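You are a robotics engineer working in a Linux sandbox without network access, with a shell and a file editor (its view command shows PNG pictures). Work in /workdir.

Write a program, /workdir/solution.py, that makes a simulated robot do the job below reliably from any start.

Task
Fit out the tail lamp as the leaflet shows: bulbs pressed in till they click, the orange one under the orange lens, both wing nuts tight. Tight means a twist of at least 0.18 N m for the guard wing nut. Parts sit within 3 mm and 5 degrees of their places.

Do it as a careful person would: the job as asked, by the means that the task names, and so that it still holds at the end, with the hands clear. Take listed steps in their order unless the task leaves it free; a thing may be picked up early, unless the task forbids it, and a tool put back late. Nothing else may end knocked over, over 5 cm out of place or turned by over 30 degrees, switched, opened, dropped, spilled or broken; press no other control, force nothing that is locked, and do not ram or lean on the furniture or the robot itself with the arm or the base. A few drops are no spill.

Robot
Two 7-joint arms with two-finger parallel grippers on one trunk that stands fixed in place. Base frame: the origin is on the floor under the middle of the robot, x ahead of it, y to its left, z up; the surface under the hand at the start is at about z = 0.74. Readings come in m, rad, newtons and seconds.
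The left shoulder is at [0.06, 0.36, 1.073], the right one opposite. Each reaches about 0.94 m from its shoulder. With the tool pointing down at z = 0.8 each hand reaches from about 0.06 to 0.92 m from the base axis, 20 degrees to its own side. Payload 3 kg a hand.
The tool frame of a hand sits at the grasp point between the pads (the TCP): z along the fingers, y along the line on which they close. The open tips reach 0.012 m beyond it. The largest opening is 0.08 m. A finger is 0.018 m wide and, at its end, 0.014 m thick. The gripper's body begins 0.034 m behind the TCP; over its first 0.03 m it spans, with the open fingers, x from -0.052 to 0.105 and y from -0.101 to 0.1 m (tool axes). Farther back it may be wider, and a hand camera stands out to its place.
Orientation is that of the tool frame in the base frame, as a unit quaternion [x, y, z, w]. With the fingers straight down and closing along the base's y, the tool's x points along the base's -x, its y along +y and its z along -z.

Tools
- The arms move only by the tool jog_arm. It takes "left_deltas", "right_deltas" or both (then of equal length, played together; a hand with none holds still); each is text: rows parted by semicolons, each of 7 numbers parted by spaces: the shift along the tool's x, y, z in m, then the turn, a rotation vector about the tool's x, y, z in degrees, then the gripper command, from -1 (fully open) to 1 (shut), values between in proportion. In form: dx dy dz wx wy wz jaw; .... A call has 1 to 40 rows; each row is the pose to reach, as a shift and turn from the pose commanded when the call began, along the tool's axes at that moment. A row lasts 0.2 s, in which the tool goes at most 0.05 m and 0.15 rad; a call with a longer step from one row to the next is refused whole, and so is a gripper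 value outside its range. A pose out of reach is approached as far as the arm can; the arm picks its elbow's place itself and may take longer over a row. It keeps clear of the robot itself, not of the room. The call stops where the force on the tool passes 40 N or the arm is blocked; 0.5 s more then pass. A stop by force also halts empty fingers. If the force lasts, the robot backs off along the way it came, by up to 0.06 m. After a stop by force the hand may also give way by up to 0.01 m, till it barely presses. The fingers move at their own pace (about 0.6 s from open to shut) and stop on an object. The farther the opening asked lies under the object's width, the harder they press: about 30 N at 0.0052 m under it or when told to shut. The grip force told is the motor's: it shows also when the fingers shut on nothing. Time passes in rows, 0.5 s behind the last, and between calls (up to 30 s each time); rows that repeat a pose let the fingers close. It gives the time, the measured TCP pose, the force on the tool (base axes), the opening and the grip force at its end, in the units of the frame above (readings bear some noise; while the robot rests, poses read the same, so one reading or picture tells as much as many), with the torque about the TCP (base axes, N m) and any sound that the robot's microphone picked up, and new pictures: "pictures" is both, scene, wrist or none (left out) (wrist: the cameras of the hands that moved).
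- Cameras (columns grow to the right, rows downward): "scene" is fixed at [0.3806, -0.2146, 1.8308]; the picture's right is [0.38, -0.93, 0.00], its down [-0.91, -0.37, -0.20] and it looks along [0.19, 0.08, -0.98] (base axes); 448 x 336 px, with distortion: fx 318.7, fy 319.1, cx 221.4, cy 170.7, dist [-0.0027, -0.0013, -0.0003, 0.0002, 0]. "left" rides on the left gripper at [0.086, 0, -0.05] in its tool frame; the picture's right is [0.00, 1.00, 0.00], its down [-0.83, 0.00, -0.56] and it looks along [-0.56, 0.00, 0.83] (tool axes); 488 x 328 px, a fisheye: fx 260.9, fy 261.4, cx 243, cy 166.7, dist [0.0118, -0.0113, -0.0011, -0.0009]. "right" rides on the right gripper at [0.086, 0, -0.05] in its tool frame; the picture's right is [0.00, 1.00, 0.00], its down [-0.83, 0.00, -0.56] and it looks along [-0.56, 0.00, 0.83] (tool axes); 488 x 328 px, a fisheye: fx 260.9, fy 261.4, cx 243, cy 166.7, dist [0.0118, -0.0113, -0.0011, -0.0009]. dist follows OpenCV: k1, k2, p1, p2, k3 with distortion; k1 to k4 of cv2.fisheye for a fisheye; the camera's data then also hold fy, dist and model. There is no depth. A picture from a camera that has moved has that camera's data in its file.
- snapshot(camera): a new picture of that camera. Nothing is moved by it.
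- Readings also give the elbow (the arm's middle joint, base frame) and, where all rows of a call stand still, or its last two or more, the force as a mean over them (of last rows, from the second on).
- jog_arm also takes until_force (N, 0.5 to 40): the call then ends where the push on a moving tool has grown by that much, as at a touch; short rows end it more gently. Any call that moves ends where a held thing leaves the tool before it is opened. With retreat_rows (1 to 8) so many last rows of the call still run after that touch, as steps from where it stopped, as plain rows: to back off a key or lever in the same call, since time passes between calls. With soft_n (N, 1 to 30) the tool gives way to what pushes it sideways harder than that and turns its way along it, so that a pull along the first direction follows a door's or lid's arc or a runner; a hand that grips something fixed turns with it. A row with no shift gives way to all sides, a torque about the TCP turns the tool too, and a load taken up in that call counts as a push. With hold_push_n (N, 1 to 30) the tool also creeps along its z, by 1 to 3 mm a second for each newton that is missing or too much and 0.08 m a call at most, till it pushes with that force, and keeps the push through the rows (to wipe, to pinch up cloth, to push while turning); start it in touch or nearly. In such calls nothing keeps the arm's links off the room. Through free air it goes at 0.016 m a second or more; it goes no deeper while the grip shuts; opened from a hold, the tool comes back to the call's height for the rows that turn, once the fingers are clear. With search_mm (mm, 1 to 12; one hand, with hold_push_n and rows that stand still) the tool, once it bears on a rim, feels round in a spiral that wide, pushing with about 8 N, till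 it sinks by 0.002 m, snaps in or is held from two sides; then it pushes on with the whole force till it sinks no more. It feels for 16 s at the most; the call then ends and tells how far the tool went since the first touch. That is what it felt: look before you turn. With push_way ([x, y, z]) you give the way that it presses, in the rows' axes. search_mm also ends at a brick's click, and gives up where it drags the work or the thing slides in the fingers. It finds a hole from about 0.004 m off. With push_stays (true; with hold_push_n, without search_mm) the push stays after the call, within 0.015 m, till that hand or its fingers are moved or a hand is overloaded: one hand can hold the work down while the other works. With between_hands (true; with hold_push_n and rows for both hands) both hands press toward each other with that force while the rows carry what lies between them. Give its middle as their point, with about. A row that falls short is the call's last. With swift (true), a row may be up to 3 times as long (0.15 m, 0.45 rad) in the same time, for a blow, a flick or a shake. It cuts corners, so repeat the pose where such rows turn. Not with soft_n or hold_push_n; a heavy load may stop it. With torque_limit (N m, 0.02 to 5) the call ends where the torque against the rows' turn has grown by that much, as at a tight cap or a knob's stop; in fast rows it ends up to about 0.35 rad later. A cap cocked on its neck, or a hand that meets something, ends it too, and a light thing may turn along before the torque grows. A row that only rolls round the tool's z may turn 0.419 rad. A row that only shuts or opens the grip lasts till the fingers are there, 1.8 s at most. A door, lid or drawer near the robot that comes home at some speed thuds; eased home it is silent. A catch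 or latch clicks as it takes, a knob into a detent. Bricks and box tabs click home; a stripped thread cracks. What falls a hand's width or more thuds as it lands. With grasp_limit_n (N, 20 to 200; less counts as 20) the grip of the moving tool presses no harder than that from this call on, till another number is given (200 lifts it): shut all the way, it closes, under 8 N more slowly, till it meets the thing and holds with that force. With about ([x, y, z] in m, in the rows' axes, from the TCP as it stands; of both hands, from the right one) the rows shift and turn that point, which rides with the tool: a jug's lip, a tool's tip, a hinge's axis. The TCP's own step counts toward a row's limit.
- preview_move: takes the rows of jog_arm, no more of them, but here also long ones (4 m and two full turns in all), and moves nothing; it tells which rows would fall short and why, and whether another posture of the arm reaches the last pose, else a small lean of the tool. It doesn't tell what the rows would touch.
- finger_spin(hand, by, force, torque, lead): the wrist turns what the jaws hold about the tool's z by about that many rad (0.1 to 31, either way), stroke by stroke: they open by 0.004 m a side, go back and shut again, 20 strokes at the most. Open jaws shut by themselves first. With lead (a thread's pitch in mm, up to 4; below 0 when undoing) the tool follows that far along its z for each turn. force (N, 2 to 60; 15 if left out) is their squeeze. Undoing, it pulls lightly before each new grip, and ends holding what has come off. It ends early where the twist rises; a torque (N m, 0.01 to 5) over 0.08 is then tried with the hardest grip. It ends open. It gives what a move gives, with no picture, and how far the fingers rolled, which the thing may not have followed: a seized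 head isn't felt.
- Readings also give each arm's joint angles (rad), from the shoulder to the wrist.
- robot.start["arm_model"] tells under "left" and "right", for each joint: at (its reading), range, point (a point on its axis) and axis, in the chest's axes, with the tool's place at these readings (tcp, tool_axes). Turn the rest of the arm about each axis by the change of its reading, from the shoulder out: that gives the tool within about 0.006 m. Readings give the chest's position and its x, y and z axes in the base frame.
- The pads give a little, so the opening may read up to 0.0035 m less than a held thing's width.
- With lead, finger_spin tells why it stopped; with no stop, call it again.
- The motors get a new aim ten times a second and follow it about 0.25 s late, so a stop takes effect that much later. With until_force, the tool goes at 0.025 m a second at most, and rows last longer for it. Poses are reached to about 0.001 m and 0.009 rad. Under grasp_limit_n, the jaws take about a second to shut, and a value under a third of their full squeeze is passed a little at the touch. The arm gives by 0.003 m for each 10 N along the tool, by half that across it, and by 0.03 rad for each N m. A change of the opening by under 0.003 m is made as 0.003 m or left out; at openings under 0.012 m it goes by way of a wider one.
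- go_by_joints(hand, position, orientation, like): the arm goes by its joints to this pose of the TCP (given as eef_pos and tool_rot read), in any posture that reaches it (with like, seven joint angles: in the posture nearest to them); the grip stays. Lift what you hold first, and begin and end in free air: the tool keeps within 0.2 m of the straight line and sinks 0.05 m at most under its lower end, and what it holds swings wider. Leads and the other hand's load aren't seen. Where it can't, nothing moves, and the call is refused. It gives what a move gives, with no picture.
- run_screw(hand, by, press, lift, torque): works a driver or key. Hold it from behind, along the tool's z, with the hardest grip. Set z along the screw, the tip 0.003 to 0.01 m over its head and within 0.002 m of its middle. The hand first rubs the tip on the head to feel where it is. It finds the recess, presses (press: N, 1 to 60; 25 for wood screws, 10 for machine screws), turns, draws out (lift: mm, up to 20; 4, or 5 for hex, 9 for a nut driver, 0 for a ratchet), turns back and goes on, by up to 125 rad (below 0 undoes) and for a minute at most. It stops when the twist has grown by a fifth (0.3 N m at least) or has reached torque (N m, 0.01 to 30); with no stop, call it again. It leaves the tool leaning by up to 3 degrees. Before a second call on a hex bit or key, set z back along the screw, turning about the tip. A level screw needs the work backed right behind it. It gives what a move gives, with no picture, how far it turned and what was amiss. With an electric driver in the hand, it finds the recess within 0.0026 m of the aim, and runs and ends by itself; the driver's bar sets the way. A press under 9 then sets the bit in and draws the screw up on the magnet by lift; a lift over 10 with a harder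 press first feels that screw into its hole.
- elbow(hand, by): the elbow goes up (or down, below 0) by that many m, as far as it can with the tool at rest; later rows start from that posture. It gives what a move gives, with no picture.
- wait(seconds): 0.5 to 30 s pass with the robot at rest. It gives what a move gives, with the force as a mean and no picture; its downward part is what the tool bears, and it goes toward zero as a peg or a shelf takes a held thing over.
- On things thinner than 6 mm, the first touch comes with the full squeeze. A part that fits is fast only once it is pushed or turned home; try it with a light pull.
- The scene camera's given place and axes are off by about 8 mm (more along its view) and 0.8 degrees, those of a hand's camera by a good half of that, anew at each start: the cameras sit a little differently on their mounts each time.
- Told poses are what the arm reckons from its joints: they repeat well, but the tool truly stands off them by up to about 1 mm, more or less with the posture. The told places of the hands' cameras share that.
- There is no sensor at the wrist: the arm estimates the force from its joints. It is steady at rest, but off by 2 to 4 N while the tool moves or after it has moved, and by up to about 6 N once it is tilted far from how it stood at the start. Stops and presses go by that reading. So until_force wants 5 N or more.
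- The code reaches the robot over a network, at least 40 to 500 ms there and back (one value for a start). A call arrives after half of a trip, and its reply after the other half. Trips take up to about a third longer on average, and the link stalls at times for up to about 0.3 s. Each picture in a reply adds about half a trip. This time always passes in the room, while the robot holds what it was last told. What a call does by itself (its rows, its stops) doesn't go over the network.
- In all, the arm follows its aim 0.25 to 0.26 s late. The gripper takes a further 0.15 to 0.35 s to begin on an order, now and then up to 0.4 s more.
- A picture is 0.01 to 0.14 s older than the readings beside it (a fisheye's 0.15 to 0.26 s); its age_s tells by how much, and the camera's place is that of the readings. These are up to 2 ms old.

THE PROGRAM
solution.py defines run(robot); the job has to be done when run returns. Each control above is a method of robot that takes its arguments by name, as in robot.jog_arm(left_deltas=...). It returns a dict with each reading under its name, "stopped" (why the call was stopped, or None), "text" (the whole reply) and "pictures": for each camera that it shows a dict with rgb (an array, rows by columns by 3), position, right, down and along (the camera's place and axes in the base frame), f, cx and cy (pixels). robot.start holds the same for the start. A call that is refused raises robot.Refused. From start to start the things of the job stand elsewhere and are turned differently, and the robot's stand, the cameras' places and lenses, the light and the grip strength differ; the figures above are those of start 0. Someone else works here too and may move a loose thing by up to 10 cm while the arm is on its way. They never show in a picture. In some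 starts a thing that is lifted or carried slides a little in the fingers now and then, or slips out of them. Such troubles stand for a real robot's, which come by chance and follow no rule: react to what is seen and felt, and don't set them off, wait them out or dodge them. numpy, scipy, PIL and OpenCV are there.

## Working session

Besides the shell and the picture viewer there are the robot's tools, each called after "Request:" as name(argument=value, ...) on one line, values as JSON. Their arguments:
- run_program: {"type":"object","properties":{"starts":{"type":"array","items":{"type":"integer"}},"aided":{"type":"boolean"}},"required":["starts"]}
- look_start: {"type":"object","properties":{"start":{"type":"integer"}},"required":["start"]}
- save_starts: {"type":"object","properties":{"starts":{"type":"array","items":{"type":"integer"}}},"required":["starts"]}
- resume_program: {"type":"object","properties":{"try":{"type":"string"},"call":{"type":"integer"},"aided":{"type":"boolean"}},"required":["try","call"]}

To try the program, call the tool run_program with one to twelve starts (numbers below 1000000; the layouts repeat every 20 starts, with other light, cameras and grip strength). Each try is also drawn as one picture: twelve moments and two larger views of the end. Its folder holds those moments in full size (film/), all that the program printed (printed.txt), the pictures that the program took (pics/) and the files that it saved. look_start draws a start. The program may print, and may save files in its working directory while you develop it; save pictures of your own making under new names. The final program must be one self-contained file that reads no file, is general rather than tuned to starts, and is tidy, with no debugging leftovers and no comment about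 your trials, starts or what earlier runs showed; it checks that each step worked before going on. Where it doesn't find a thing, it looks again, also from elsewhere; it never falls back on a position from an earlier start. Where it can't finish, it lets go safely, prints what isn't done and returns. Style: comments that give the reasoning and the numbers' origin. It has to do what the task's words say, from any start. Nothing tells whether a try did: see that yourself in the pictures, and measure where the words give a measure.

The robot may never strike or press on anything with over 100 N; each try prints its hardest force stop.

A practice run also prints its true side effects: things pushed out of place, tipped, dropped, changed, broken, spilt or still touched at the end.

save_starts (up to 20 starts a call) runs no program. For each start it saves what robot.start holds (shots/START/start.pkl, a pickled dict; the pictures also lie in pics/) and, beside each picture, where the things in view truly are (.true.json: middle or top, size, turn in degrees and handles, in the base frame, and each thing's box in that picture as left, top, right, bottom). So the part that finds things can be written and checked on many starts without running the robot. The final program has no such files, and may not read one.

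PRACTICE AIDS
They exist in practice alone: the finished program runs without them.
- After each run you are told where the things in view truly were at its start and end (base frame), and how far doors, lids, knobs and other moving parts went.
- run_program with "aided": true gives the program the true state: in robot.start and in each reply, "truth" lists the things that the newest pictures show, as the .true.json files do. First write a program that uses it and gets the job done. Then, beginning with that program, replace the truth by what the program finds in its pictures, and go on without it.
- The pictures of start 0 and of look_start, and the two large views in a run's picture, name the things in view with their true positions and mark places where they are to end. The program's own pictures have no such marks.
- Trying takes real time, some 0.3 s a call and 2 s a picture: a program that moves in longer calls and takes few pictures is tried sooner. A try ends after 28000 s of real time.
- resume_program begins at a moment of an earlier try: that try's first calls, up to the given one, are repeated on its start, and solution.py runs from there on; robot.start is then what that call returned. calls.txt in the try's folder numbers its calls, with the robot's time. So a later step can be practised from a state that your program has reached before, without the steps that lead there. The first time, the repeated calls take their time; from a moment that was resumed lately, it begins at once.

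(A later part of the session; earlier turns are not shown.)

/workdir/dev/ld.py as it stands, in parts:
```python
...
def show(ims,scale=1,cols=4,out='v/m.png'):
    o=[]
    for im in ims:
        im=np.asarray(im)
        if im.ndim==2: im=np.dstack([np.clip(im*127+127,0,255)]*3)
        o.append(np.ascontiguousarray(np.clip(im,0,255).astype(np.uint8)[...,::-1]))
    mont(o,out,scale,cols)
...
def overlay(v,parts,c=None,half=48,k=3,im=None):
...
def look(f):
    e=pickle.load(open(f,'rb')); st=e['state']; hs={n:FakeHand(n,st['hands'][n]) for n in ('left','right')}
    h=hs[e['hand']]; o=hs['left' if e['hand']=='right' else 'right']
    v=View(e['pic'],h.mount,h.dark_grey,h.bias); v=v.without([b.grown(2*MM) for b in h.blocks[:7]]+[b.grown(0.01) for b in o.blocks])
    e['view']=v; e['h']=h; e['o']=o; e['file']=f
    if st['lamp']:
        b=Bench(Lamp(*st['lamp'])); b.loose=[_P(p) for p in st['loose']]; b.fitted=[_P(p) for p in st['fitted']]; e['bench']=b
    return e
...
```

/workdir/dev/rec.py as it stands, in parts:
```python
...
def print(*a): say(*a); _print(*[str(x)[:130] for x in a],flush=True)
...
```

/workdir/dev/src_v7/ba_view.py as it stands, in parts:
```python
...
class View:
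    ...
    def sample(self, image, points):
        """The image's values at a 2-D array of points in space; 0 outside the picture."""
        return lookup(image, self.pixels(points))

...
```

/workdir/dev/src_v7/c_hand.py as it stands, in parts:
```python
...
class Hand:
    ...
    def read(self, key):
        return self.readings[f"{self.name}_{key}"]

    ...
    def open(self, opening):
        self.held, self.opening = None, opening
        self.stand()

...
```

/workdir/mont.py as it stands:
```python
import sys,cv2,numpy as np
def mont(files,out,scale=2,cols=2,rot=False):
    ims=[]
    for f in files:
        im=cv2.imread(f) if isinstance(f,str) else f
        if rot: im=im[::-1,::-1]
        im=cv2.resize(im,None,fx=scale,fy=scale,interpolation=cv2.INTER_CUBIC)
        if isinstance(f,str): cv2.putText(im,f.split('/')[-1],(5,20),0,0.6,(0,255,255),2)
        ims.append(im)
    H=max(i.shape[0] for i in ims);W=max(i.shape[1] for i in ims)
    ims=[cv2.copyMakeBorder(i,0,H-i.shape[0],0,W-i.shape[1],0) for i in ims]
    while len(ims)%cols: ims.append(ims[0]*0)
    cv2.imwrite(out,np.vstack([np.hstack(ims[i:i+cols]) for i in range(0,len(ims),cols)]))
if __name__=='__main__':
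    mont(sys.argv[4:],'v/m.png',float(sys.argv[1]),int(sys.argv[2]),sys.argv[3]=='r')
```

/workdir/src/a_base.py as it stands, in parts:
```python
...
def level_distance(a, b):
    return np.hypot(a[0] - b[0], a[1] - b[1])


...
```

```bash
cd /workdir && for r in 26 38 40; do echo "== $r"; grep -E "DROP|Trouble|GAVE|survey missing \[\(|loose \[\(|LAMP|LOST|stopped:" runs/033_start$r/log.txt | sed 's/np.float64//g' | cut -c2-6,13-190 | awk '/GAVE/{n++} {print} n==1{exit}'; done
```

```text
== 26
   52    loose [('orange lens', [0.71, -0.027, 0.775], 16)]
  234    stopped: stopped in row 1 (right hand): the held thing left the tool; the commanded pose is now the measured one call 150
  236 DROP clear bulb right at [ 0.6019 -0.023   0.7998] lamp [-0.001 -0.043] w 0.0 call 150
  236 Trouble: the clear bulb was dropped.
  258    loose [('orange lens', [0.71, -0.027, 0.775], 18), ('clear bulb', [0.602, -0.016, 0.8], 52)]
  270   inspect right LOST clear bulb at [ 0.6024 -0.0158  0.8003] tilt 52 m0.55 | err [-0.6  6.2 13.3] true tilt 0 yaw 88.0
  450    stopped: stopped in row 2 (right hand): the force on the tool passed its limit at 72 N (the readings are from after the stop); the commanded pose is now the me call 281
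  452 Trouble: the right hand did not get where it was sent (stopped in row 2 (right hand): the force on the tool passed its limit at 72 N (the readings are from after the stop); the 
  485    loose [('clear bulb', [0.602, -0.022, 0.79], 0)]
  497   inspect right LOST clear bulb at [ 0.6017 -0.0218  0.7902] tilt 0 m0.84 | err [-1.3  0.2  3.2] true tilt 0 yaw 88.0
  507   inspect left LOST clear bulb at [0.5763 0.1751 0.7966] tilt 73 m0.62 | err [-26.7 113.1   9.6] true tilt 0 yaw 90.0
  514   inspect left LOST clear bulb at [0.5966 0.0652 0.8028] tilt 64 m0.60 | err [-6.4  3.2 15.8] true tilt 0 yaw 90.0
  520   inspect left LOST clear bulb at [0.5699 0.1758 0.7985] tilt 80 m0.54 | err [-33.1 113.8  11.5] true tilt 0 yaw 90.0
  526   inspect left LOST clear bulb at [0.5947 0.0658 0.8038] tilt 64 m0.56 | err [-8.3  3.8 16.8] true tilt 0 yaw 90.0
  533   inspect left LOST clear bulb at [0.5696 0.1759 0.7986] tilt 90 m0.54 | err [-33.4 113.9  11.6] true tilt 0 yaw 90.0
  556 DROP clear bulb right at [0.4581 0.0041 0.7794] lamp [-0.145 -0.016] w 0.0 call 347
  556 Trouble: the clear bulb was dropped.
  577    loose [('orange lens', [0.712, -0.028, 0.773], 12), ('white lens', [0.712, 0.068, 0.773], 12), ('clear bulb', [0.6, -0.021, 0.795], 180)]
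  589   inspect right LOST clear bulb at [ 0.6004 -0.0207  0.7954] tilt 180 m0.74 | err [-2.6  1.3  8.4] true tilt 0 yaw 88.0
  598   inspect left LOST clear bulb at [0.5771 0.1686 0.7996] tilt 101 m0.68 | err [-25.9 106.6  12.6] true tilt 0 yaw 90.0
  609   inspect right LOST clear bulb at [ 0.6018 -0.0206  0.7954] tilt 148 m0.88 | err [-1.2  1.4  8.4] true tilt 0 yaw 88.0
  618   inspect left LOST clear bulb at [0.5795 0.1757 0.7983] tilt 90 m0.67 | err [-23.5 113.7  11.3] true tilt 0 yaw 90.0
  628   inspect right LOST clear bulb at [ 0.5994 -0.0123  0.8002] tilt 90 m0.86 | err [-3.6  9.7 13.2] true tilt 0 yaw 88.0
  637   inspect left LOST clear bulb at [0.5778 0.1698 0.8001] tilt 99 m0.71 | err [-25.2 107.8  13.1] true tilt 0 yaw 90.0
  646   inspect right LOST clear bulb at [ 0.6017 -0.0209  0.796 ] tilt 157 m0.81 | err [-1.3  1.1  9. ] true tilt 0 yaw 88.0
  656   inspect left LOST clear bulb at [0.5769 0.1693 0.7996] tilt 101 m0.67 | err [-26.1 107.3  12.6] true tilt 0 yaw 90.0
  665   inspect right LOST clear bulb at [ 0.6005 -0.0188  0.7958] tilt 153 m0.86 | err [-2.5  3.2  8.8] true tilt 0 yaw 88.0
  674   inspect left LOST clear bulb at [0.5771 0.1691 0.7997] tilt 101 m0.69 | err [-25.9 107.1  12.7] true tilt 0 yaw 90.0
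  684   inspect right LOST clear bulb at [ 0.5995 -0.013   0.8   ] tilt 90 m0.85 | err [-3.5  9.  13. ] true tilt 0 yaw 88.0
  694   inspect left LOST clear bulb at [0.5772 0.1691 0.7997] tilt 99 m0.70 | err [-25.8 107.1  12.7] true tilt 0 yaw 90.0
  703   inspect right LOST clear bulb at [ 0.5997 -0.0131  0.8001] tilt 90 m0.85 | err [-3.3  8.9 13.1] true tilt 0 yaw 88.0
  713   inspect left LOST clear bulb at [0.5779 0.1716 0.8004] tilt 99 m0.69 | err [-25.1 109.6  13.4] true tilt 0 yaw 90.0
  722   inspect right LOST clear bulb at [ 0.6012 -0.0189  0.7956] tilt 148 m0.83 | err [-1.8  3.1  8.6] true tilt 0 yaw 88.0
  732   inspect left LOST clear bulb at [0.5771 0.1698 0.7996] tilt 101 m0.68 | err [-25.9 107.8  12.6] true tilt 0 yaw 90.0
  732 Trouble: the orange bulb could not be brought to lie well.
  751 survey missing [('clear bulb', 1)] call 462
  751    loose [('red lens', [0.712, 0.171, 0.773], 11), ('orange lens', [0.711, -0.029, 0.774], 14)]
  767   inspect right LOST clear bulb at [ 0.5953 -0.0241  0.7969] tilt 147 m0.82 | err [-7.7 -2.1  9.9] true tilt 0 yaw 88.0
  777   inspect left LOST clear bulb at [0.6262 0.1784 0.7975] tilt 73 m0.57 | err [ 23.2 116.4  10.5] true tilt 0 yaw 90.0
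  786   inspect right LOST clear bulb at [ 0.6027 -0.0198  0.7959] tilt 151 m0.87 | err [-0.3  2.2  8.9] true tilt 0 yaw 88.0
  874    stopped: stopped in row 2 (right hand): the force on the tool passed its limit at 45 N (the readings are from after the stop); the commanded pose is now the me call 529
  876    stopped: stopped in row 2 (right hand): the force on the tool passed its limit at 43 N (the readings are from after the stop); the commanded pose is now the me call 532
  878 Trouble: the bulb met something 26 mm over its socket.
  878 GAVE UP orange bulb
== 38
   63    loose [('orange lens', [0.66, -0.075, 0.776], 20)]
  253 DROP clear bulb right at [0.5496 0.0128 0.8166] lamp [-0.004  0.042] w 0.0 call 138
  253 Trouble: the clear bulb was dropped.
  279    loose [('orange lens', [0.661, -0.077, 0.775], 17), ('clear bulb', [0.572, 0.013, 0.793], 127)]
  288   inspect left LOST clear bulb at [0.5718 0.0127 0.7927] tilt 127 m0.60 | err [4.8 0.7 3.7] true tilt 45 yaw 93.0
  402 DROP clear bulb right at [0.554  0.0098 0.8076] lamp [0.    0.039] w 0.0194 call 219
  402 Trouble: the clear bulb was dropped.
  429 survey missing [('clear bulb', 1)] call 237
  429    loose [('clear bulb', [0.539, 0.02, 0.795], 55)]
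  449 Trouble: the clear bulb is no longer where it was seen.
  476    loose [('orange lens', [0.663, -0.077, 0.773], 13), ('white lens', [0.664, 0.02, 0.773], 12), ('clear bulb', [0.539, 0.02, 0.793], 54), ('clear bulb', [0.569, 0.012, 0.791], 
  526   inspect left LOST clear bulb at [0.5676 0.0151 0.7918] tilt 45 m0.91 | err [-0.4  3.1  3.8] true tilt 44 yaw 90.0
  550   inspect left LOST clear bulb at [0.5201 0.0352 0.7963] tilt 72 m0.54 | err [-47.9  23.2   8.3] true tilt 44 yaw 90.0
  766 Trouble: the bulb's blade can't be made out.
  808    loose [('orange lens', [0.662, -0.077, 0.775], 17), ('white lens', [0.662, 0.02, 0.775], 15), ('clear bulb', [0.573, 0.013, 0.792], 127)]
  818   inspect left LOST clear bulb at [0.5732 0.0127 0.7921] tilt 127 m0.64 | err [4.2 0.7 4.1] true tilt 44 yaw 90.0
  959 Trouble: the clear bulb did not click home.
  959 GAVE UP orange bulb
== 40
   60    loose [('orange lens', [0.699, -0.074, 0.775], 16), ('bowl', [0.543, -0.422, 0.761], 22)]
  230    stopped: stopped in row 1 (right hand): the held thing left the tool; the commanded pose is now the measured one call 125
  232 DROP orange bulb right at [0.6035 0.0951 0.8003] lamp [0.    0.126] w 0.0 call 125
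  232 Trouble: the orange bulb was dropped.
  259    loose [('orange lens', [0.699, -0.074, 0.775], 18), ('bowl', [0.543, -0.422, 0.761], 21), ('orange bulb', [0.603, 0.098, 0.793], 172)]
  268   inspect left LOST orange bulb at [0.6035 0.0976 0.7929] tilt 172 m0.72 | err [0.5 0.6 4.9] true tilt 0 yaw -90.0
  550 DROP clear bulb left at [ 0.4934 -0.0064  0.8518] lamp [-0.11   0.024] w 0.0 call 298
  550 Trouble: the clear bulb was dropped.
  578    loose [('orange lens', [0.692, -0.072, 0.776], 35), ('bowl', [0.543, -0.421, 0.762], 23)]
  806 Trouble: the bulb's blade can't be made out.
  846    loose [('orange lens', [0.695, -0.072, 0.777], 33), ('bowl', [0.543, -0.422, 0.761], 22)]
  975 DROP bowl right at [0.6031 0.0946 0.8397] lamp [-0.     0.125] w 0.0 call 529
  975 Trouble: the bowl was dropped.
 1000    loose [('orange lens', [0.693, -0.073, 0.776], 39), ('bowl', [0.543, -0.422, 0.761], 21)]
 1238 DROP red lens right at [ 0.6034 -0.0724  0.8459] lamp [ 0.    -0.042] w 0.0 call 686
 1238 Trouble: the red lens was dropped.
 1264    loose [('orange lens', [0.699, -0.073, 0.776], 18), ('red lens', [0.604, -0.07, 0.807], 11)]
 1470 DROP guard right at [ 0.7277 -0.2707  0.7916] lamp [ 0.124 -0.24 ] w 0.0 call 827
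 1470 Trouble: the guard was dropped.
 1658 DROP wing nut left at [ 0.4937 -0.0065  0.8479] lamp [-0.11   0.024] w 0.0 call 926
 1658 Trouble: the wing nut was dropped.
 2155    stopped: stopped in row 1 (right hand): the held thing left the tool; the commanded pose is now the measured one call 1191
 2156 Trouble: the wing nut slipped out of the right hand.
```

```bash
cd /workdir && for f in runs/033_start40 runs/033_start26 runs/033_start22 runs/033_start23; do echo == $f; grep -B5 "slipped out" $f/log.txt | grep -v "^--" | cut -c2-6,13-175; done | head -70
```

```text
== runs/033_start40
 2125 == set_nut_on  call 1174
 2140   inspect right ['wing nut at [ 0.5048 -0.1113  0.7469] tilt 90 m0.83 roll 19 | err [-0.2 -0.3 -0.1] true tilt 90 yaw -97.0']
 2140   pick right wing nut call 1182 tcp [ 0.5036 -0.1106  0.7546] lean 8 open 40 w 20 cost 24.0 feel 3
 2155     shut right 0.0295 22.2 z 0.7535 F [-1.8, -1.8, 2.1]
 2155    stopped: stopped in row 1 (right hand): the held thing left the tool; the commanded pose is now the measured one call 1191
 2156 Trouble: the wing nut slipped out of the right hand.
== runs/033_start26
 1078 == set_in orange lens call 674
 1085   inspect right ['red lens at [ 0.7149 -0.1304  0.7675] tilt 0 m0.84 | err [-0.1 -0.4  0.5] true tilt 0 yaw -90.0']
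 1085   pick right red lens call 679 tcp [ 0.7149 -0.1304  0.7755] lean 0 open 70 w 56 cost 0.0 feel 0
 1096     shut right 0.0559 25.9 z 0.7754 F [-0.2, -0.2, 0.5]
 1097    stopped: stopped in row 3 (right hand): the held thing left the tool; the commanded pose is now the measured one call 686
 1098 Trouble: the red lens slipped out of the right hand.
== runs/033_start22
 1493 == set_nut_on  call 856
 1504   inspect left ['wing nut at [0.554  0.1968 0.8133] tilt 0 m0.70 roll -0 | err [-0.   0.8  0.3] true tilt 0 yaw 67.0']
 1504   pick left wing nut call 861 tcp [0.554  0.1968 0.8173] lean 0 open 23 w 14 cost 0.0 feel 0
 1516     shut left 0.0131 21.7 z 0.8171 F [1.2, -1.6, -0.1]
 1516    stopped: stopped in row 3 (left hand): the held thing left the tool; the commanded pose is now the measured one call 867
 1517 Trouble: the wing nut slipped out of the left hand.
 1546 == set_nut_on  call 885
 1559   inspect left ['wing nut at [0.5518 0.1973 0.8137] tilt 0 m0.71 roll -0 | err [0.8 0.3 0.7] true tilt 0 yaw 68.0']
 1559   pick left wing nut call 890 tcp [0.5518 0.1973 0.8177] lean 0 open 23 w 14 cost 0.0 feel 0
 1572     shut left 0.0133 21.9 z 0.8181 F [1.1, 0.3, -0.4]
 1572    stopped: stopped in row 3 (left hand): the held thing left the tool; the commanded pose is now the measured one call 896
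 1574 Trouble: the wing nut slipped out of the left hand.
 1598 == set_nut_on  call 914
 1611   inspect left ['wing nut at [0.5478 0.1977 0.8134] tilt 0 m0.71 roll -0 | err [0.8 0.7 0.4] true tilt 0 yaw 69.0']
 1611   pick left wing nut call 919 tcp [0.5478 0.1977 0.8174] lean 0 open 23 w 14 cost 0.0 feel 0
 1627     shut left 0.0133 21.8 z 0.8175 F [1.5, 0.8, -0.8]
 1627    stopped: stopped in row 3 (left hand): the held thing left the tool; the commanded pose is now the measured one call 927
 1628 Trouble: the wing nut slipped out of the left hand.
== runs/033_start23
 1861   inspect left ['guard at [ 0.5546 -0.0292  0.8167] tilt 0 m0.71 | err [ 0.6  0.8 -0.3] true tilt 2 yaw -90.0']
 1861   pick left guard call 957 tcp [ 0.5549 -0.0292  0.8308] lean 10 open 28 w 16 cost 5.0 feel 0
 1873     shut left 0.0148 31.1 z 0.8308 F [-1.0, 0.1, -0.1]
 1875   lay_down left guard lean False call 965
 1879    stopped: stopped in row 5 (left hand): the held thing left the tool; the commanded pose is now the measured one call 968
 1881 Trouble: the guard slipped out of the left hand.
```

```bash
cd /workdir && grep -l "slipped out" runs/0[12]*/log.txt runs/030*/log.txt 2>/dev/null | while read f; do echo == $f; grep -B4 "slipped out" $f | grep -v "^--" | cut -c2-6,13-150; done | head -70
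```

```text
== runs/022_start4/log.txt
 1043   inspect left ['wing nut at [0.4264 0.232  0.7469] tilt 90 m0.86 | err [ 0.4 -1.  -0.1] true tilt 90 yaw -94.0']
 1043   pick left wing nut call 666 tcp [0.4204 0.2323 0.753 ] lean 0 open 42 w 30 cost 1.0 feel 3
 1050     shut left 0.0292 22.4 z 0.7526 F [0.5, -1.5, 0.6]
 1050    stopped: stopped in row 2 (left hand): the held thing left the tool; the commanded pose is now the measured one call 671
 1051 Trouble: the wing nut slipped out of the left hand.
== runs/028_start29/log.txt
  962   inspect left ['wing nut at [ 0.4237 -0.0039  0.7495] tilt 0 m0.84 roll 0 | err [-0.3 -0.9  0.5] true tilt 0 yaw 10.0']
  962   pick left wing nut call 559 tcp [ 0.4237 -0.0039  0.7625] lean 0 open 16 w 3 cost 0.0 feel 0
  972     shut left 0.0027 25.3 z 0.7625 F [1.2, 1.4, -0.3]
  974    stopped: stopped in row 3 (left hand): the held thing left the tool; the commanded pose is now the measured one call 566
  976 Trouble: the wing nut slipped out of the left hand.
== runs/028_start36/log.txt
 1050   pick right bowl call 624 tcp [ 0.4237 -0.1097  0.766 ] lean 0 open 70 w 57 cost 0.0 feel 0
 1061     shut right 0.0563 25.1 z 0.7652 F [-1.7, 0.3, 1.7]
 1067     hold moved [2.6 0.3 3.6] 0.2 deg bowl at [0.5508 0.0116 0.8278] tilt 0 m0.70 | err [-2.2 -1.4  1.8] true tilt 0 yaw -86.0
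 1067    stopped: stopped in row 2 (right hand): the held thing left the tool; the commanded pose is now the measured one call 636
 1068 Trouble: the bowl slipped out of the right hand.
== runs/030_start15/log.txt
  300   inspect left ['wing nut at [0.7014 0.3021 0.7589] tilt 90 m0.88 roll 19 | err [-0.6 -0.9 -0.1] true tilt 90 yaw 55.0']
  300   pick left wing nut call 173 tcp [0.6999 0.3017 0.7663] lean 9 open 28 w 17 cost 0.0 feel 0
  314     shut left 0.017 21.7 z 0.7668 F [0.5, -0.3, 2.0]
  315    stopped: stopped (left hand): the held thing left the tool; the commanded pose is now the measured one call 180
  318 T the wing nut slipped out of the left hand
```

```bash
cd /workdir && for r in 21 22 26 38; do echo "== $r"; grep -E "DROP|Trouble|GAVE|survey missing \[\(|loose \[\(|LAMP|LOST|stopped:" runs/033_start$r/log.txt | sed 's/np.float64//g; s/(the readings.*//; s/; the commanded.*//' | cut -c2-6,13-150 | awk 'n>=1{print} /GAVE/{n++}' | grep -v "survey missing \[('orange bulb', 1)\]\|no guard lies" | uniq -f1 | head -32; done
```

```text
== 21
  634    loose [('orange lens', [0.712, -0.126, 0.775], 16), ('bowl', [0.643, -0.485, 0.762], 24), ('bowl', [0.526, -0.331, 0.759], 13)]
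  668 DROP bowl right at [0.6036 0.0464 0.8103] lamp [0.    0.126] w 0.0113 call 443
  668 Trouble: the bowl was dropped.
  688 LAMP MOVED [-12.0918   5.2151] 4.277795730028646
  688    loose [('orange lens', [0.713, -0.129, 0.771], 7), ('bowl', [0.642, -0.487, 0.761], 21), ('bowl', [0.524, -0.332, 0.759], 15)]
  907 DROP red lens left at [ 0.5884 -0.0323  0.8457] lamp [-0.003  0.042] w 0.0 call 591
  907 Trouble: the red lens was dropped.
  930    loose [('orange lens', [0.712, -0.124, 0.776], 18), ('red lens', [0.588, -0.03, 0.801], 0)]
 1004 Trouble: the red lens is not seen in its seat.
 1027    loose [('red lens', [0.588, -0.034, 0.807], 0)]
 1048    stopped: stopped in row 3 (left hand): the held thing left the tool
 1050 Trouble: the red lens slipped out of the left hand.
 1070    loose [('red lens', [0.588, -0.033, 0.806], 0)]
 1172    stopped: stopped in row 2 (right hand): the force on the tool passed its limit at 47 N 
 1217 Trouble: the orange lens stays 19 mm over its seat.
 1269    stopped: stopped in row 2 (left hand): the force on the tool passed its limit at 42 N 
 1270 Trouble: the left hand did not get where it was sent (stopped in row 2 (left hand): the force on the tool passed its limit at 42 N 
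 1270 GAVE UP orange lens
 1300    loose [('orange lens', [0.704, 0.056, 0.773], 13)]
 1352 DROP guard left at [ 0.569  -0.0454  0.8667] lamp [-0.022  0.029] w 0.0 call 878
 1352 Trouble: the guard was dropped.
 1375 survey missing [('guard', 1), ('orange bulb', 1)] call 897
 1375    loose [('orange lens', [0.705, 0.051, 0.773], 11)]
 1394 survey missing [('guard', 1), ('orange bulb', 1)] call 912
 1394    loose [('orange lens', [0.706, 0.053, 0.771], 7)]
 1417 survey missing [('guard', 1), ('orange bulb', 1)] call 929
 1438 survey missing [('guard', 1), ('orange bulb', 1)] call 944
 1460 survey missing [('guard', 1), ('orange bulb', 1)] call 961
 1478 survey missing [('guard', 1), ('orange bulb', 1)] call 976
 1499 survey missing [('guard', 1), ('orange bulb', 1)] call 993
 1499    loose [('orange lens', [0.705, 0.054, 0.772], 9)]
 1520 survey missing [('guard', 1), ('orange bulb', 1)] call 1008
== 22
  676 survey missing [('clear bulb', 1)] call 390
  676    loose [('orange lens', [0.661, -0.026, 0.775], 17), ('bowl', [0.559, -0.387, 0.761], 21), ('bowl', [0.477, -0.295, 0.76], 13)]
  762    stopped: stopped in row 1 (right hand): the held thing left the tool
  766 DROP bowl right at [0.5537 0.0625 0.8099] lamp [0.    0.042] w 0.0008 call 441
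  766 Trouble: the bowl was dropped.
  788    loose [('bowl', [0.477, -0.294, 0.759], 16), ('bowl', [0.558, -0.388, 0.761], 21), ('clear bulb', [0.554, 0.063, 0.792], 7)]
  842   inspect right LOST bowl at [ 0.4773 -0.2945  0.7586] tilt 16 m0.78 | err [ 52.3 -49.5   7.6] true tilt 0 yaw -69.0
  907 DROP red lens left at [0.5849 0.0901 0.858 ] lamp [0.031 0.07 ] w 0.0 call 526
  907 Trouble: the red lens was dropped.
  932    loose [('orange lens', [0.662, -0.026, 0.774], 15), ('white lens', [0.664, 0.071, 0.771], 8), ('red lens', [0.585, 0.092, 0.806], 11),
 1116 DROP guard left at [ 0.6994 -0.0006  0.8649] lamp [ 0.146 -0.021] w 0.0 call 658
 1116 Trouble: the guard was dropped.
 1142 survey missing [('clear bulb', 1)] call 677
 1286 DROP wing nut left at [0.554  0.1975 0.8318] lamp [0.001 0.177] w 0.0 call 750
 1286 Trouble: the wing nut was dropped.
 1314 survey missing [('clear bulb', 1), ('wing nut', 1)] call 769
 1457 Trouble: the wing nut did not go onto its stud.
 1493    loose [('clear bulb', [0.582, 0.187, 0.798], 90), ('wing nut', [0.554, 0.199, 0.814], 19)]
 1516    stopped: stopped in row 3 (left hand): the held thing left the tool
 1517 Trouble: the wing nut slipped out of the left hand.
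 1546 LAMP MOVED [-2.4991  1.0527] 0.4962396699961051
 1546 survey missing [('clear bulb', 1)] call 885
 1546    loose [('wing nut', [0.552, 0.197, 0.815], 0)]
 1572    stopped: stopped in row 3 (left hand): the held thing left the tool
 1574 Trouble: the wing nut slipped out of the left hand.
 1598 LAMP MOVED [-1.3107  0.353 ] 0.7162715181033963
 1598 survey missing [('clear bulb', 1)] call 914
 1598    loose [('wing nut', [0.548, 0.198, 0.815], 10)]
 1627    stopped: stopped in row 3 (left hand): the held thing left the tool
 1628 Trouble: the wing nut slipped out of the left hand.
 1628 GAVE UP wing nut
 1655 LAMP MOVED [-2.0748  0.6228] 0.5160271633317053
== 26
  906    loose [('orange lens', [0.711, -0.027, 0.775], 15), ('clear bulb', [0.603, -0.016, 0.8], 54)]
  982 DROP bowl right at [0.603  0.0622 0.8102] lamp [0.    0.042] w 0.0 call 606
  982 Trouble: the bowl was dropped.
 1004    loose [('clear bulb', [0.598, -0.017, 0.808], 45)]
 1097    stopped: stopped in row 3 (right hand): the held thing left the tool
 1098 Trouble: the red lens slipped out of the right hand.
 1118    loose [('orange lens', [0.713, -0.028, 0.772], 10), ('white lens', [0.713, 0.069, 0.773], 12), ('clear bulb', [0.601, -0.023, 0.792], 
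 1168 Trouble: the red lens stays 7 mm over its seat.
 1196    loose [('clear bulb', [0.603, -0.023, 0.794], 10)]
 1231 DROP red lens right at [ 0.6859 -0.0826  0.8567] lamp [ 0.083 -0.103] w 0.0 call 772
 1231 Trouble: the red lens was dropped.
 1252    loose [('red lens', [0.685, -0.083, 0.775], 17), ('clear bulb', [0.602, -0.022, 0.792], 0)]
 1299 Trouble: the orange lens is no longer where it was seen.
 1319    loose [('red lens', [0.684, -0.083, 0.776], 19), ('clear bulb', [0.598, -0.022, 0.806], 57)]
 1340 Trouble: the orange lens is no longer where it was seen.
 1340 GAVE UP orange lens
 1358    loose [('red lens', [0.685, -0.083, 0.775], 16), ('orange lens', [0.712, -0.026, 0.775], 16), ('clear bulb', [0.601, -0.022, 0.791], 1
 1387 DROP guard left at [0.4719 0.3397 0.779 ] lamp [-0.131  0.32 ] w 0.0 call 884
 1387 Trouble: the guard was dropped.
 1409    loose [('red lens', [0.686, -0.083, 0.774], 15), ('orange lens', [0.712, -0.027, 0.774], 15), ('clear bulb', [0.604, -0.022, 0.791], 1
 1486 DROP wing nut left at [ 0.4937 -0.0067  0.8464] lamp [-0.109 -0.027] w 0.0 call 953
 1486 Trouble: the wing nut was dropped.
 1509 survey missing [('clear bulb', 1)] call 971
 1509    loose [('red lens', [0.685, -0.082, 0.775], 17), ('orange lens', [0.71, -0.026, 0.776], 19)]
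 1829    stopped: stopped in row 1 (right hand): the force on the tool passed its limit at 40 N 
== 38
  984    loose [('orange lens', [0.665, -0.078, 0.771], 7), ('white lens', [0.664, 0.02, 0.773], 12), ('clear bulb', [0.573, 0.013, 0.793], 128
 1073    stopped: stopped in row 2 (right hand): the force on the tool passed its limit at 45 N 
 1129 Trouble: the bowl stays 21 mm over its seat.
 1141 DROP bowl right at [ 0.424  -0.0297  0.7709] lamp [-0.13 -0.  ] w 0.0 call 599
 1141 Trouble: the bowl was dropped.
 1167    loose [('orange lens', [0.664, -0.076, 0.774], 15), ('white lens', [0.664, 0.02, 0.773], 12), ('clear bulb', [0.534, 0.013, 0.794], 16
 1207    stopped: stopped in row 2 (right hand): the force on the tool passed its limit at 45 N 
 1263 Trouble: the bowl stays 21 mm over its seat.
 1300    loose [('orange lens', [0.662, -0.077, 0.775], 16), ('white lens', [0.663, 0.02, 0.774], 15), ('clear bulb', [0.567, 0.012, 0.791], 12
 1342    stopped: stopped in row 2 (right hand): the force on the tool passed its limit at 41 N 
 1398 Trouble: the bowl stays 21 mm over its seat.
 1438 survey missing [('clear bulb', 1)] call 720
 1438    loose [('orange lens', [0.662, -0.077, 0.774], 15), ('white lens', [0.663, 0.02, 0.774], 15), ('clear bulb', [0.533, 0.012, 0.796], 32
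 1478    stopped: stopped in row 2 (right hand): the force on the tool passed its limit at 44 N 
 1534 Trouble: the bowl stays 19 mm over its seat.
 1534 GAVE UP bowl
 1571 survey missing [('clear bulb', 1)] call 772
 1571    loose [('clear bulb', [0.564, 0.008, 0.79], 64)]
 1614 DROP red lens right at [0.5539 0.0128 0.8164] lamp [0.    0.042] w 0.055 call 795
 1614 Trouble: the red lens was dropped.
 1638 survey missing [('clear bulb', 2)] call 813
 1638    loose [('orange lens', [0.664, -0.076, 0.774], 15), ('white lens', [0.665, 0.02, 0.773], 12), ('red lens', [0.548, 0.011, 0.809], 19)]
 1890 DROP guard right at [ 0.5538 -0.0295  0.869 ] lamp [0. 0.] w 0.0 call 944
 1890 Trouble: the guard was dropped.
 1918 survey missing [('guard', 1), ('bowl', 1), ('clear bulb', 2)] call 963
 1948 survey missing [('guard', 1), ('bowl', 1), ('clear bulb', 2)] call 978
 1978 survey missing [('guard', 1), ('bowl', 1), ('clear bulb', 2)] call 995
 2007 survey missing [('guard', 1), ('bowl', 1), ('clear bulb', 2)] call 1010
 2037 survey missing [('guard', 1), ('clear bulb', 2)] call 1027
 2063 survey missing [('guard', 1), ('clear bulb', 1)] call 1042
 2092 survey missing [('guard', 1), ('bowl', 1), ('clear bulb', 2)] call 1059
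 2121 survey missing [('guard', 1), ('bowl', 1), ('clear bulb', 2)] call 1074
```

```bash
cd /workdir && grep -B14 "did not go onto" runs/033_start22/log.txt | cut -c2-6,13-200
```

```text
 1327   inspect left ['wing nut at [0.7131 0.3747 0.7601] tilt 90 m0.82 roll -25 | err [0.1 0.7 1.1] true tilt 90 yaw 171.0']
 1327   pick left wing nut call 774 tcp [0.7119 0.3738 0.7668] lean 9 open 28 w 17 cost 0.0 feel 3
 1348     shut left 0.0171 22.8 z 0.7654 F [-0.3, 0.6, 1.6]
 1350   hand_over call 784
 1377     shut right 0.0304 32.9 z 0.8541 F [-5.1, -0.3, -0.2]
 1380   lay_down right wing nut lean 20 call 798
 1398     lowered right over -0.7 xy err [-0.2 -0.2] at [ 0.3736 -0.0206  0.7591]
 1412   inspect left ['wing nut at [ 0.3744 -0.0242  0.7495] tilt 0 m0.87 roll 0 | err [ 1.4 -0.2  0.5] true tilt 0 yaw 20.0']
 1412   pick left wing nut call 815 tcp [ 0.3744 -0.0242  0.7535] lean 0 open 23 w 14 cost 0.4 feel 0
 1426     shut left 0.0133 21.5 z 0.7532 F [0.9, -0.4, -0.3]
 1440     lowered left over 6.8 xy err [ 0.1 -0.4] at [0.5538 0.198  0.8252]
 1446     push {'hold_push_n': 6, 'search_mm': 2.5} tcp [0.5549 0.1979 0.832 ] F [0.5, -0.1, -0.3] w 0.0133
 1452     push {'hold_push_n': 6, 'search_mm': 2.5} tcp [0.5537 0.1983 0.8307] F [-0.2, 0.9, 0.9] w 0.0133
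 1457     push {'hold_push_n': 6, 'search_mm': 2.5} tcp [0.5544 0.1983 0.8303] F [0.8, -1.8, -0.7] w 0.0133
 1457 Trouble: the wing nut did not go onto its stud.
```

```bash
cd /workdir && grep -B5 "orange lens is no longer" runs/033_start26/log.txt | cut -c2-6,13-230; grep -B4 "orange bulb slipped" runs/033_start21/log.txt | cut -c2-6,13-200; cat t27.py | head -30
```

```text
 1274     hold moved [0. 0. 0.] 0.0 deg white lens at [ 0.603  -0.1055  0.8407] tilt 0 m0.81 | err [-0.   0.5 -0.3] true tilt 0 yaw -90.0
 1280     lowered left over 0.4 xy err [-0. -0.] at [ 0.6029 -0.106   0.8086]
 1283 == set_in orange lens call 811
 1295   inspect right ['orange lens at [ 0.7152 -0.0298  0.7675] tilt 0 m0.79 | err [-0.8  0.2  0.5] true tilt 0 yaw -90.0']
 1295   pick right orange lens call 817 tcp [ 0.7152 -0.0298  0.7755] lean 0 open 70 w 56 cost 0.0 feel 0
 1299 Trouble: the orange lens is no longer where it was seen.
-
 1319 survey missing [] call 838
 1319    loose [('red lens', [0.684, -0.083, 0.776], 19), ('clear bulb', [0.598, -0.022, 0.806], 57)]
 1319 == set_in orange lens call 838
 1332   inspect right ['orange lens at [ 0.7156 -0.0288  0.7675] tilt 0 m0.81 | err [-0.4  1.2  0.5] true tilt 0 yaw -90.0']
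 1332   pick right orange lens call 843 tcp [ 0.7156 -0.0288  0.7755] lean 0 open 70 w 56 cost 0.0 feel 0
 1340 Trouble: the orange lens is no longer where it was seen.
  519   inspect left ['orange bulb at [0.6021 0.0341 0.79  ] tilt 55 m0.63 | err [-0.9  2.1  1. ] true tilt 47 yaw 90.0']
  519   pick left orange bulb call 335 tcp [0.6042 0.0221 0.8067] lean 0 open 28 w 19 cost 7.0 feel 0
  529     shut left 0.0191 21.4 z 0.8079 F [0.9, 0.0, 3.3]
  529    stopped: stopped in row 3 (left hand): the held thing left the tool; the commanded pose is now the measured one call 341
  530 Trouble: the orange bulb slipped out of the left hand.
exec(open('dev/ld.py').read())
def surveys(run):
    out=[];cur=[]
    for f in sorted(glob.glob(f'runs/{run}/look_*.pkl')):
        t=pickle.load(open(f,'rb'))['tag']
        if 'survey' in t:
            cur.append(f)
            if len(cur)==7: out.append(cur); cur=[]
        else: cur=[]
    return out
if __name__=='__main__':
  ims=[]
  for run,idx in (('030_start5',[-1]),('030_start14',[-1]),('028_start37',[1,2,3]),('028_start36',[3,4,5,6,7,8,9])):
    S=surveys(run)
    for i in idx:
        if i>=len(S): continue
        es=[look(f) for f in S[i]]; b=es[0]['bench']; vs=[e['view'] for e in es]
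        tr=[t for e in es for t in e['truth']]
        row=[]
        for y in SOCKET_YS:
            s=Part(BOWL,b.lamp.at(0,y,0.773),np.eye(3)); c=best_views(s,vs); p=settle(s,c)
            there={t['name'][:9] for t in tr if level_distance(t['centre'],s.centre)<0.025}
            row.append('%s f%.2f m%.2f d%.0f t%.0f'%(''.join(sorted(x[0] for x in there)),s.filled(c),p.match,np.linalg.norm(p.centre-s.centre)*1000,p.tilt))
            if i==idx[0] or i==idx[-1]: ims.append(overlay(c[0],[p],s.centre,40,2))
        print(run,i,' | '.join(row))
  show(ims,1,8)
```

```bash
cd /workdir && cat > t34.py <<'E'
exec(open('dev/ld.py').read())
def near(run,call,c,n=1):
    fs=[f for f in sorted(glob.glob(f'runs/{run}/look_*.pkl')) if call<int(f[-8:-4])<call+22]
    es=[look(f) for f in fs]; es=[e for e in es if e['view'].sample(1-e['view'].hidden,np.array([[c]]))[0,0]]
    return sorted(es,key=lambda e:np.linalg.norm(e['view'].place-c))[:n]
ims=[]
for run,call,c,half in (('033_start21',878,(0.55,-0.06,0.79),150),('033_start38',944,(0.553,-0.03,0.81),150),('033_start22',750,(0.554,0.197,0.81),40),('033_start23',83,(0.557,0.018,0.79),40),('033_start22',93,(0.553,0.062,0.79),40),('033_start26',772,(0.70,-0.06,0.77),60)):
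    e=near(run,call,np.array(c))[0]; im=overlay(e['view'],[],c,half=half,k=1); ims.append(cv2.resize(im,(400,400),interpolation=cv2.INTER_CUBIC))
    print(run,e['file'][-8:],[(t['name'],t['centre'],t['tilt']) for t in e['truth'] if 'guard' in t['name'] and level_distance(t['centre'],c)<0.15])
show(ims,cols=3)
E
python3 t34.py
```

```text
033_start21 0887.pkl [('lamp guard', [0.451, -0.058, 0.758], 133)]
033_start38 0949.pkl [('lamp guard', [0.428, -0.028, 0.774], 106)]
033_start22 0761.pkl [('guard wing nut', [0.554, 0.196, 0.813], 0)]
033_start23 0103.pkl []
033_start22 0113.pkl []
033_start26 0792.pkl [('lamp guard', [0.82, 0.02, 0.771], 0)]
```

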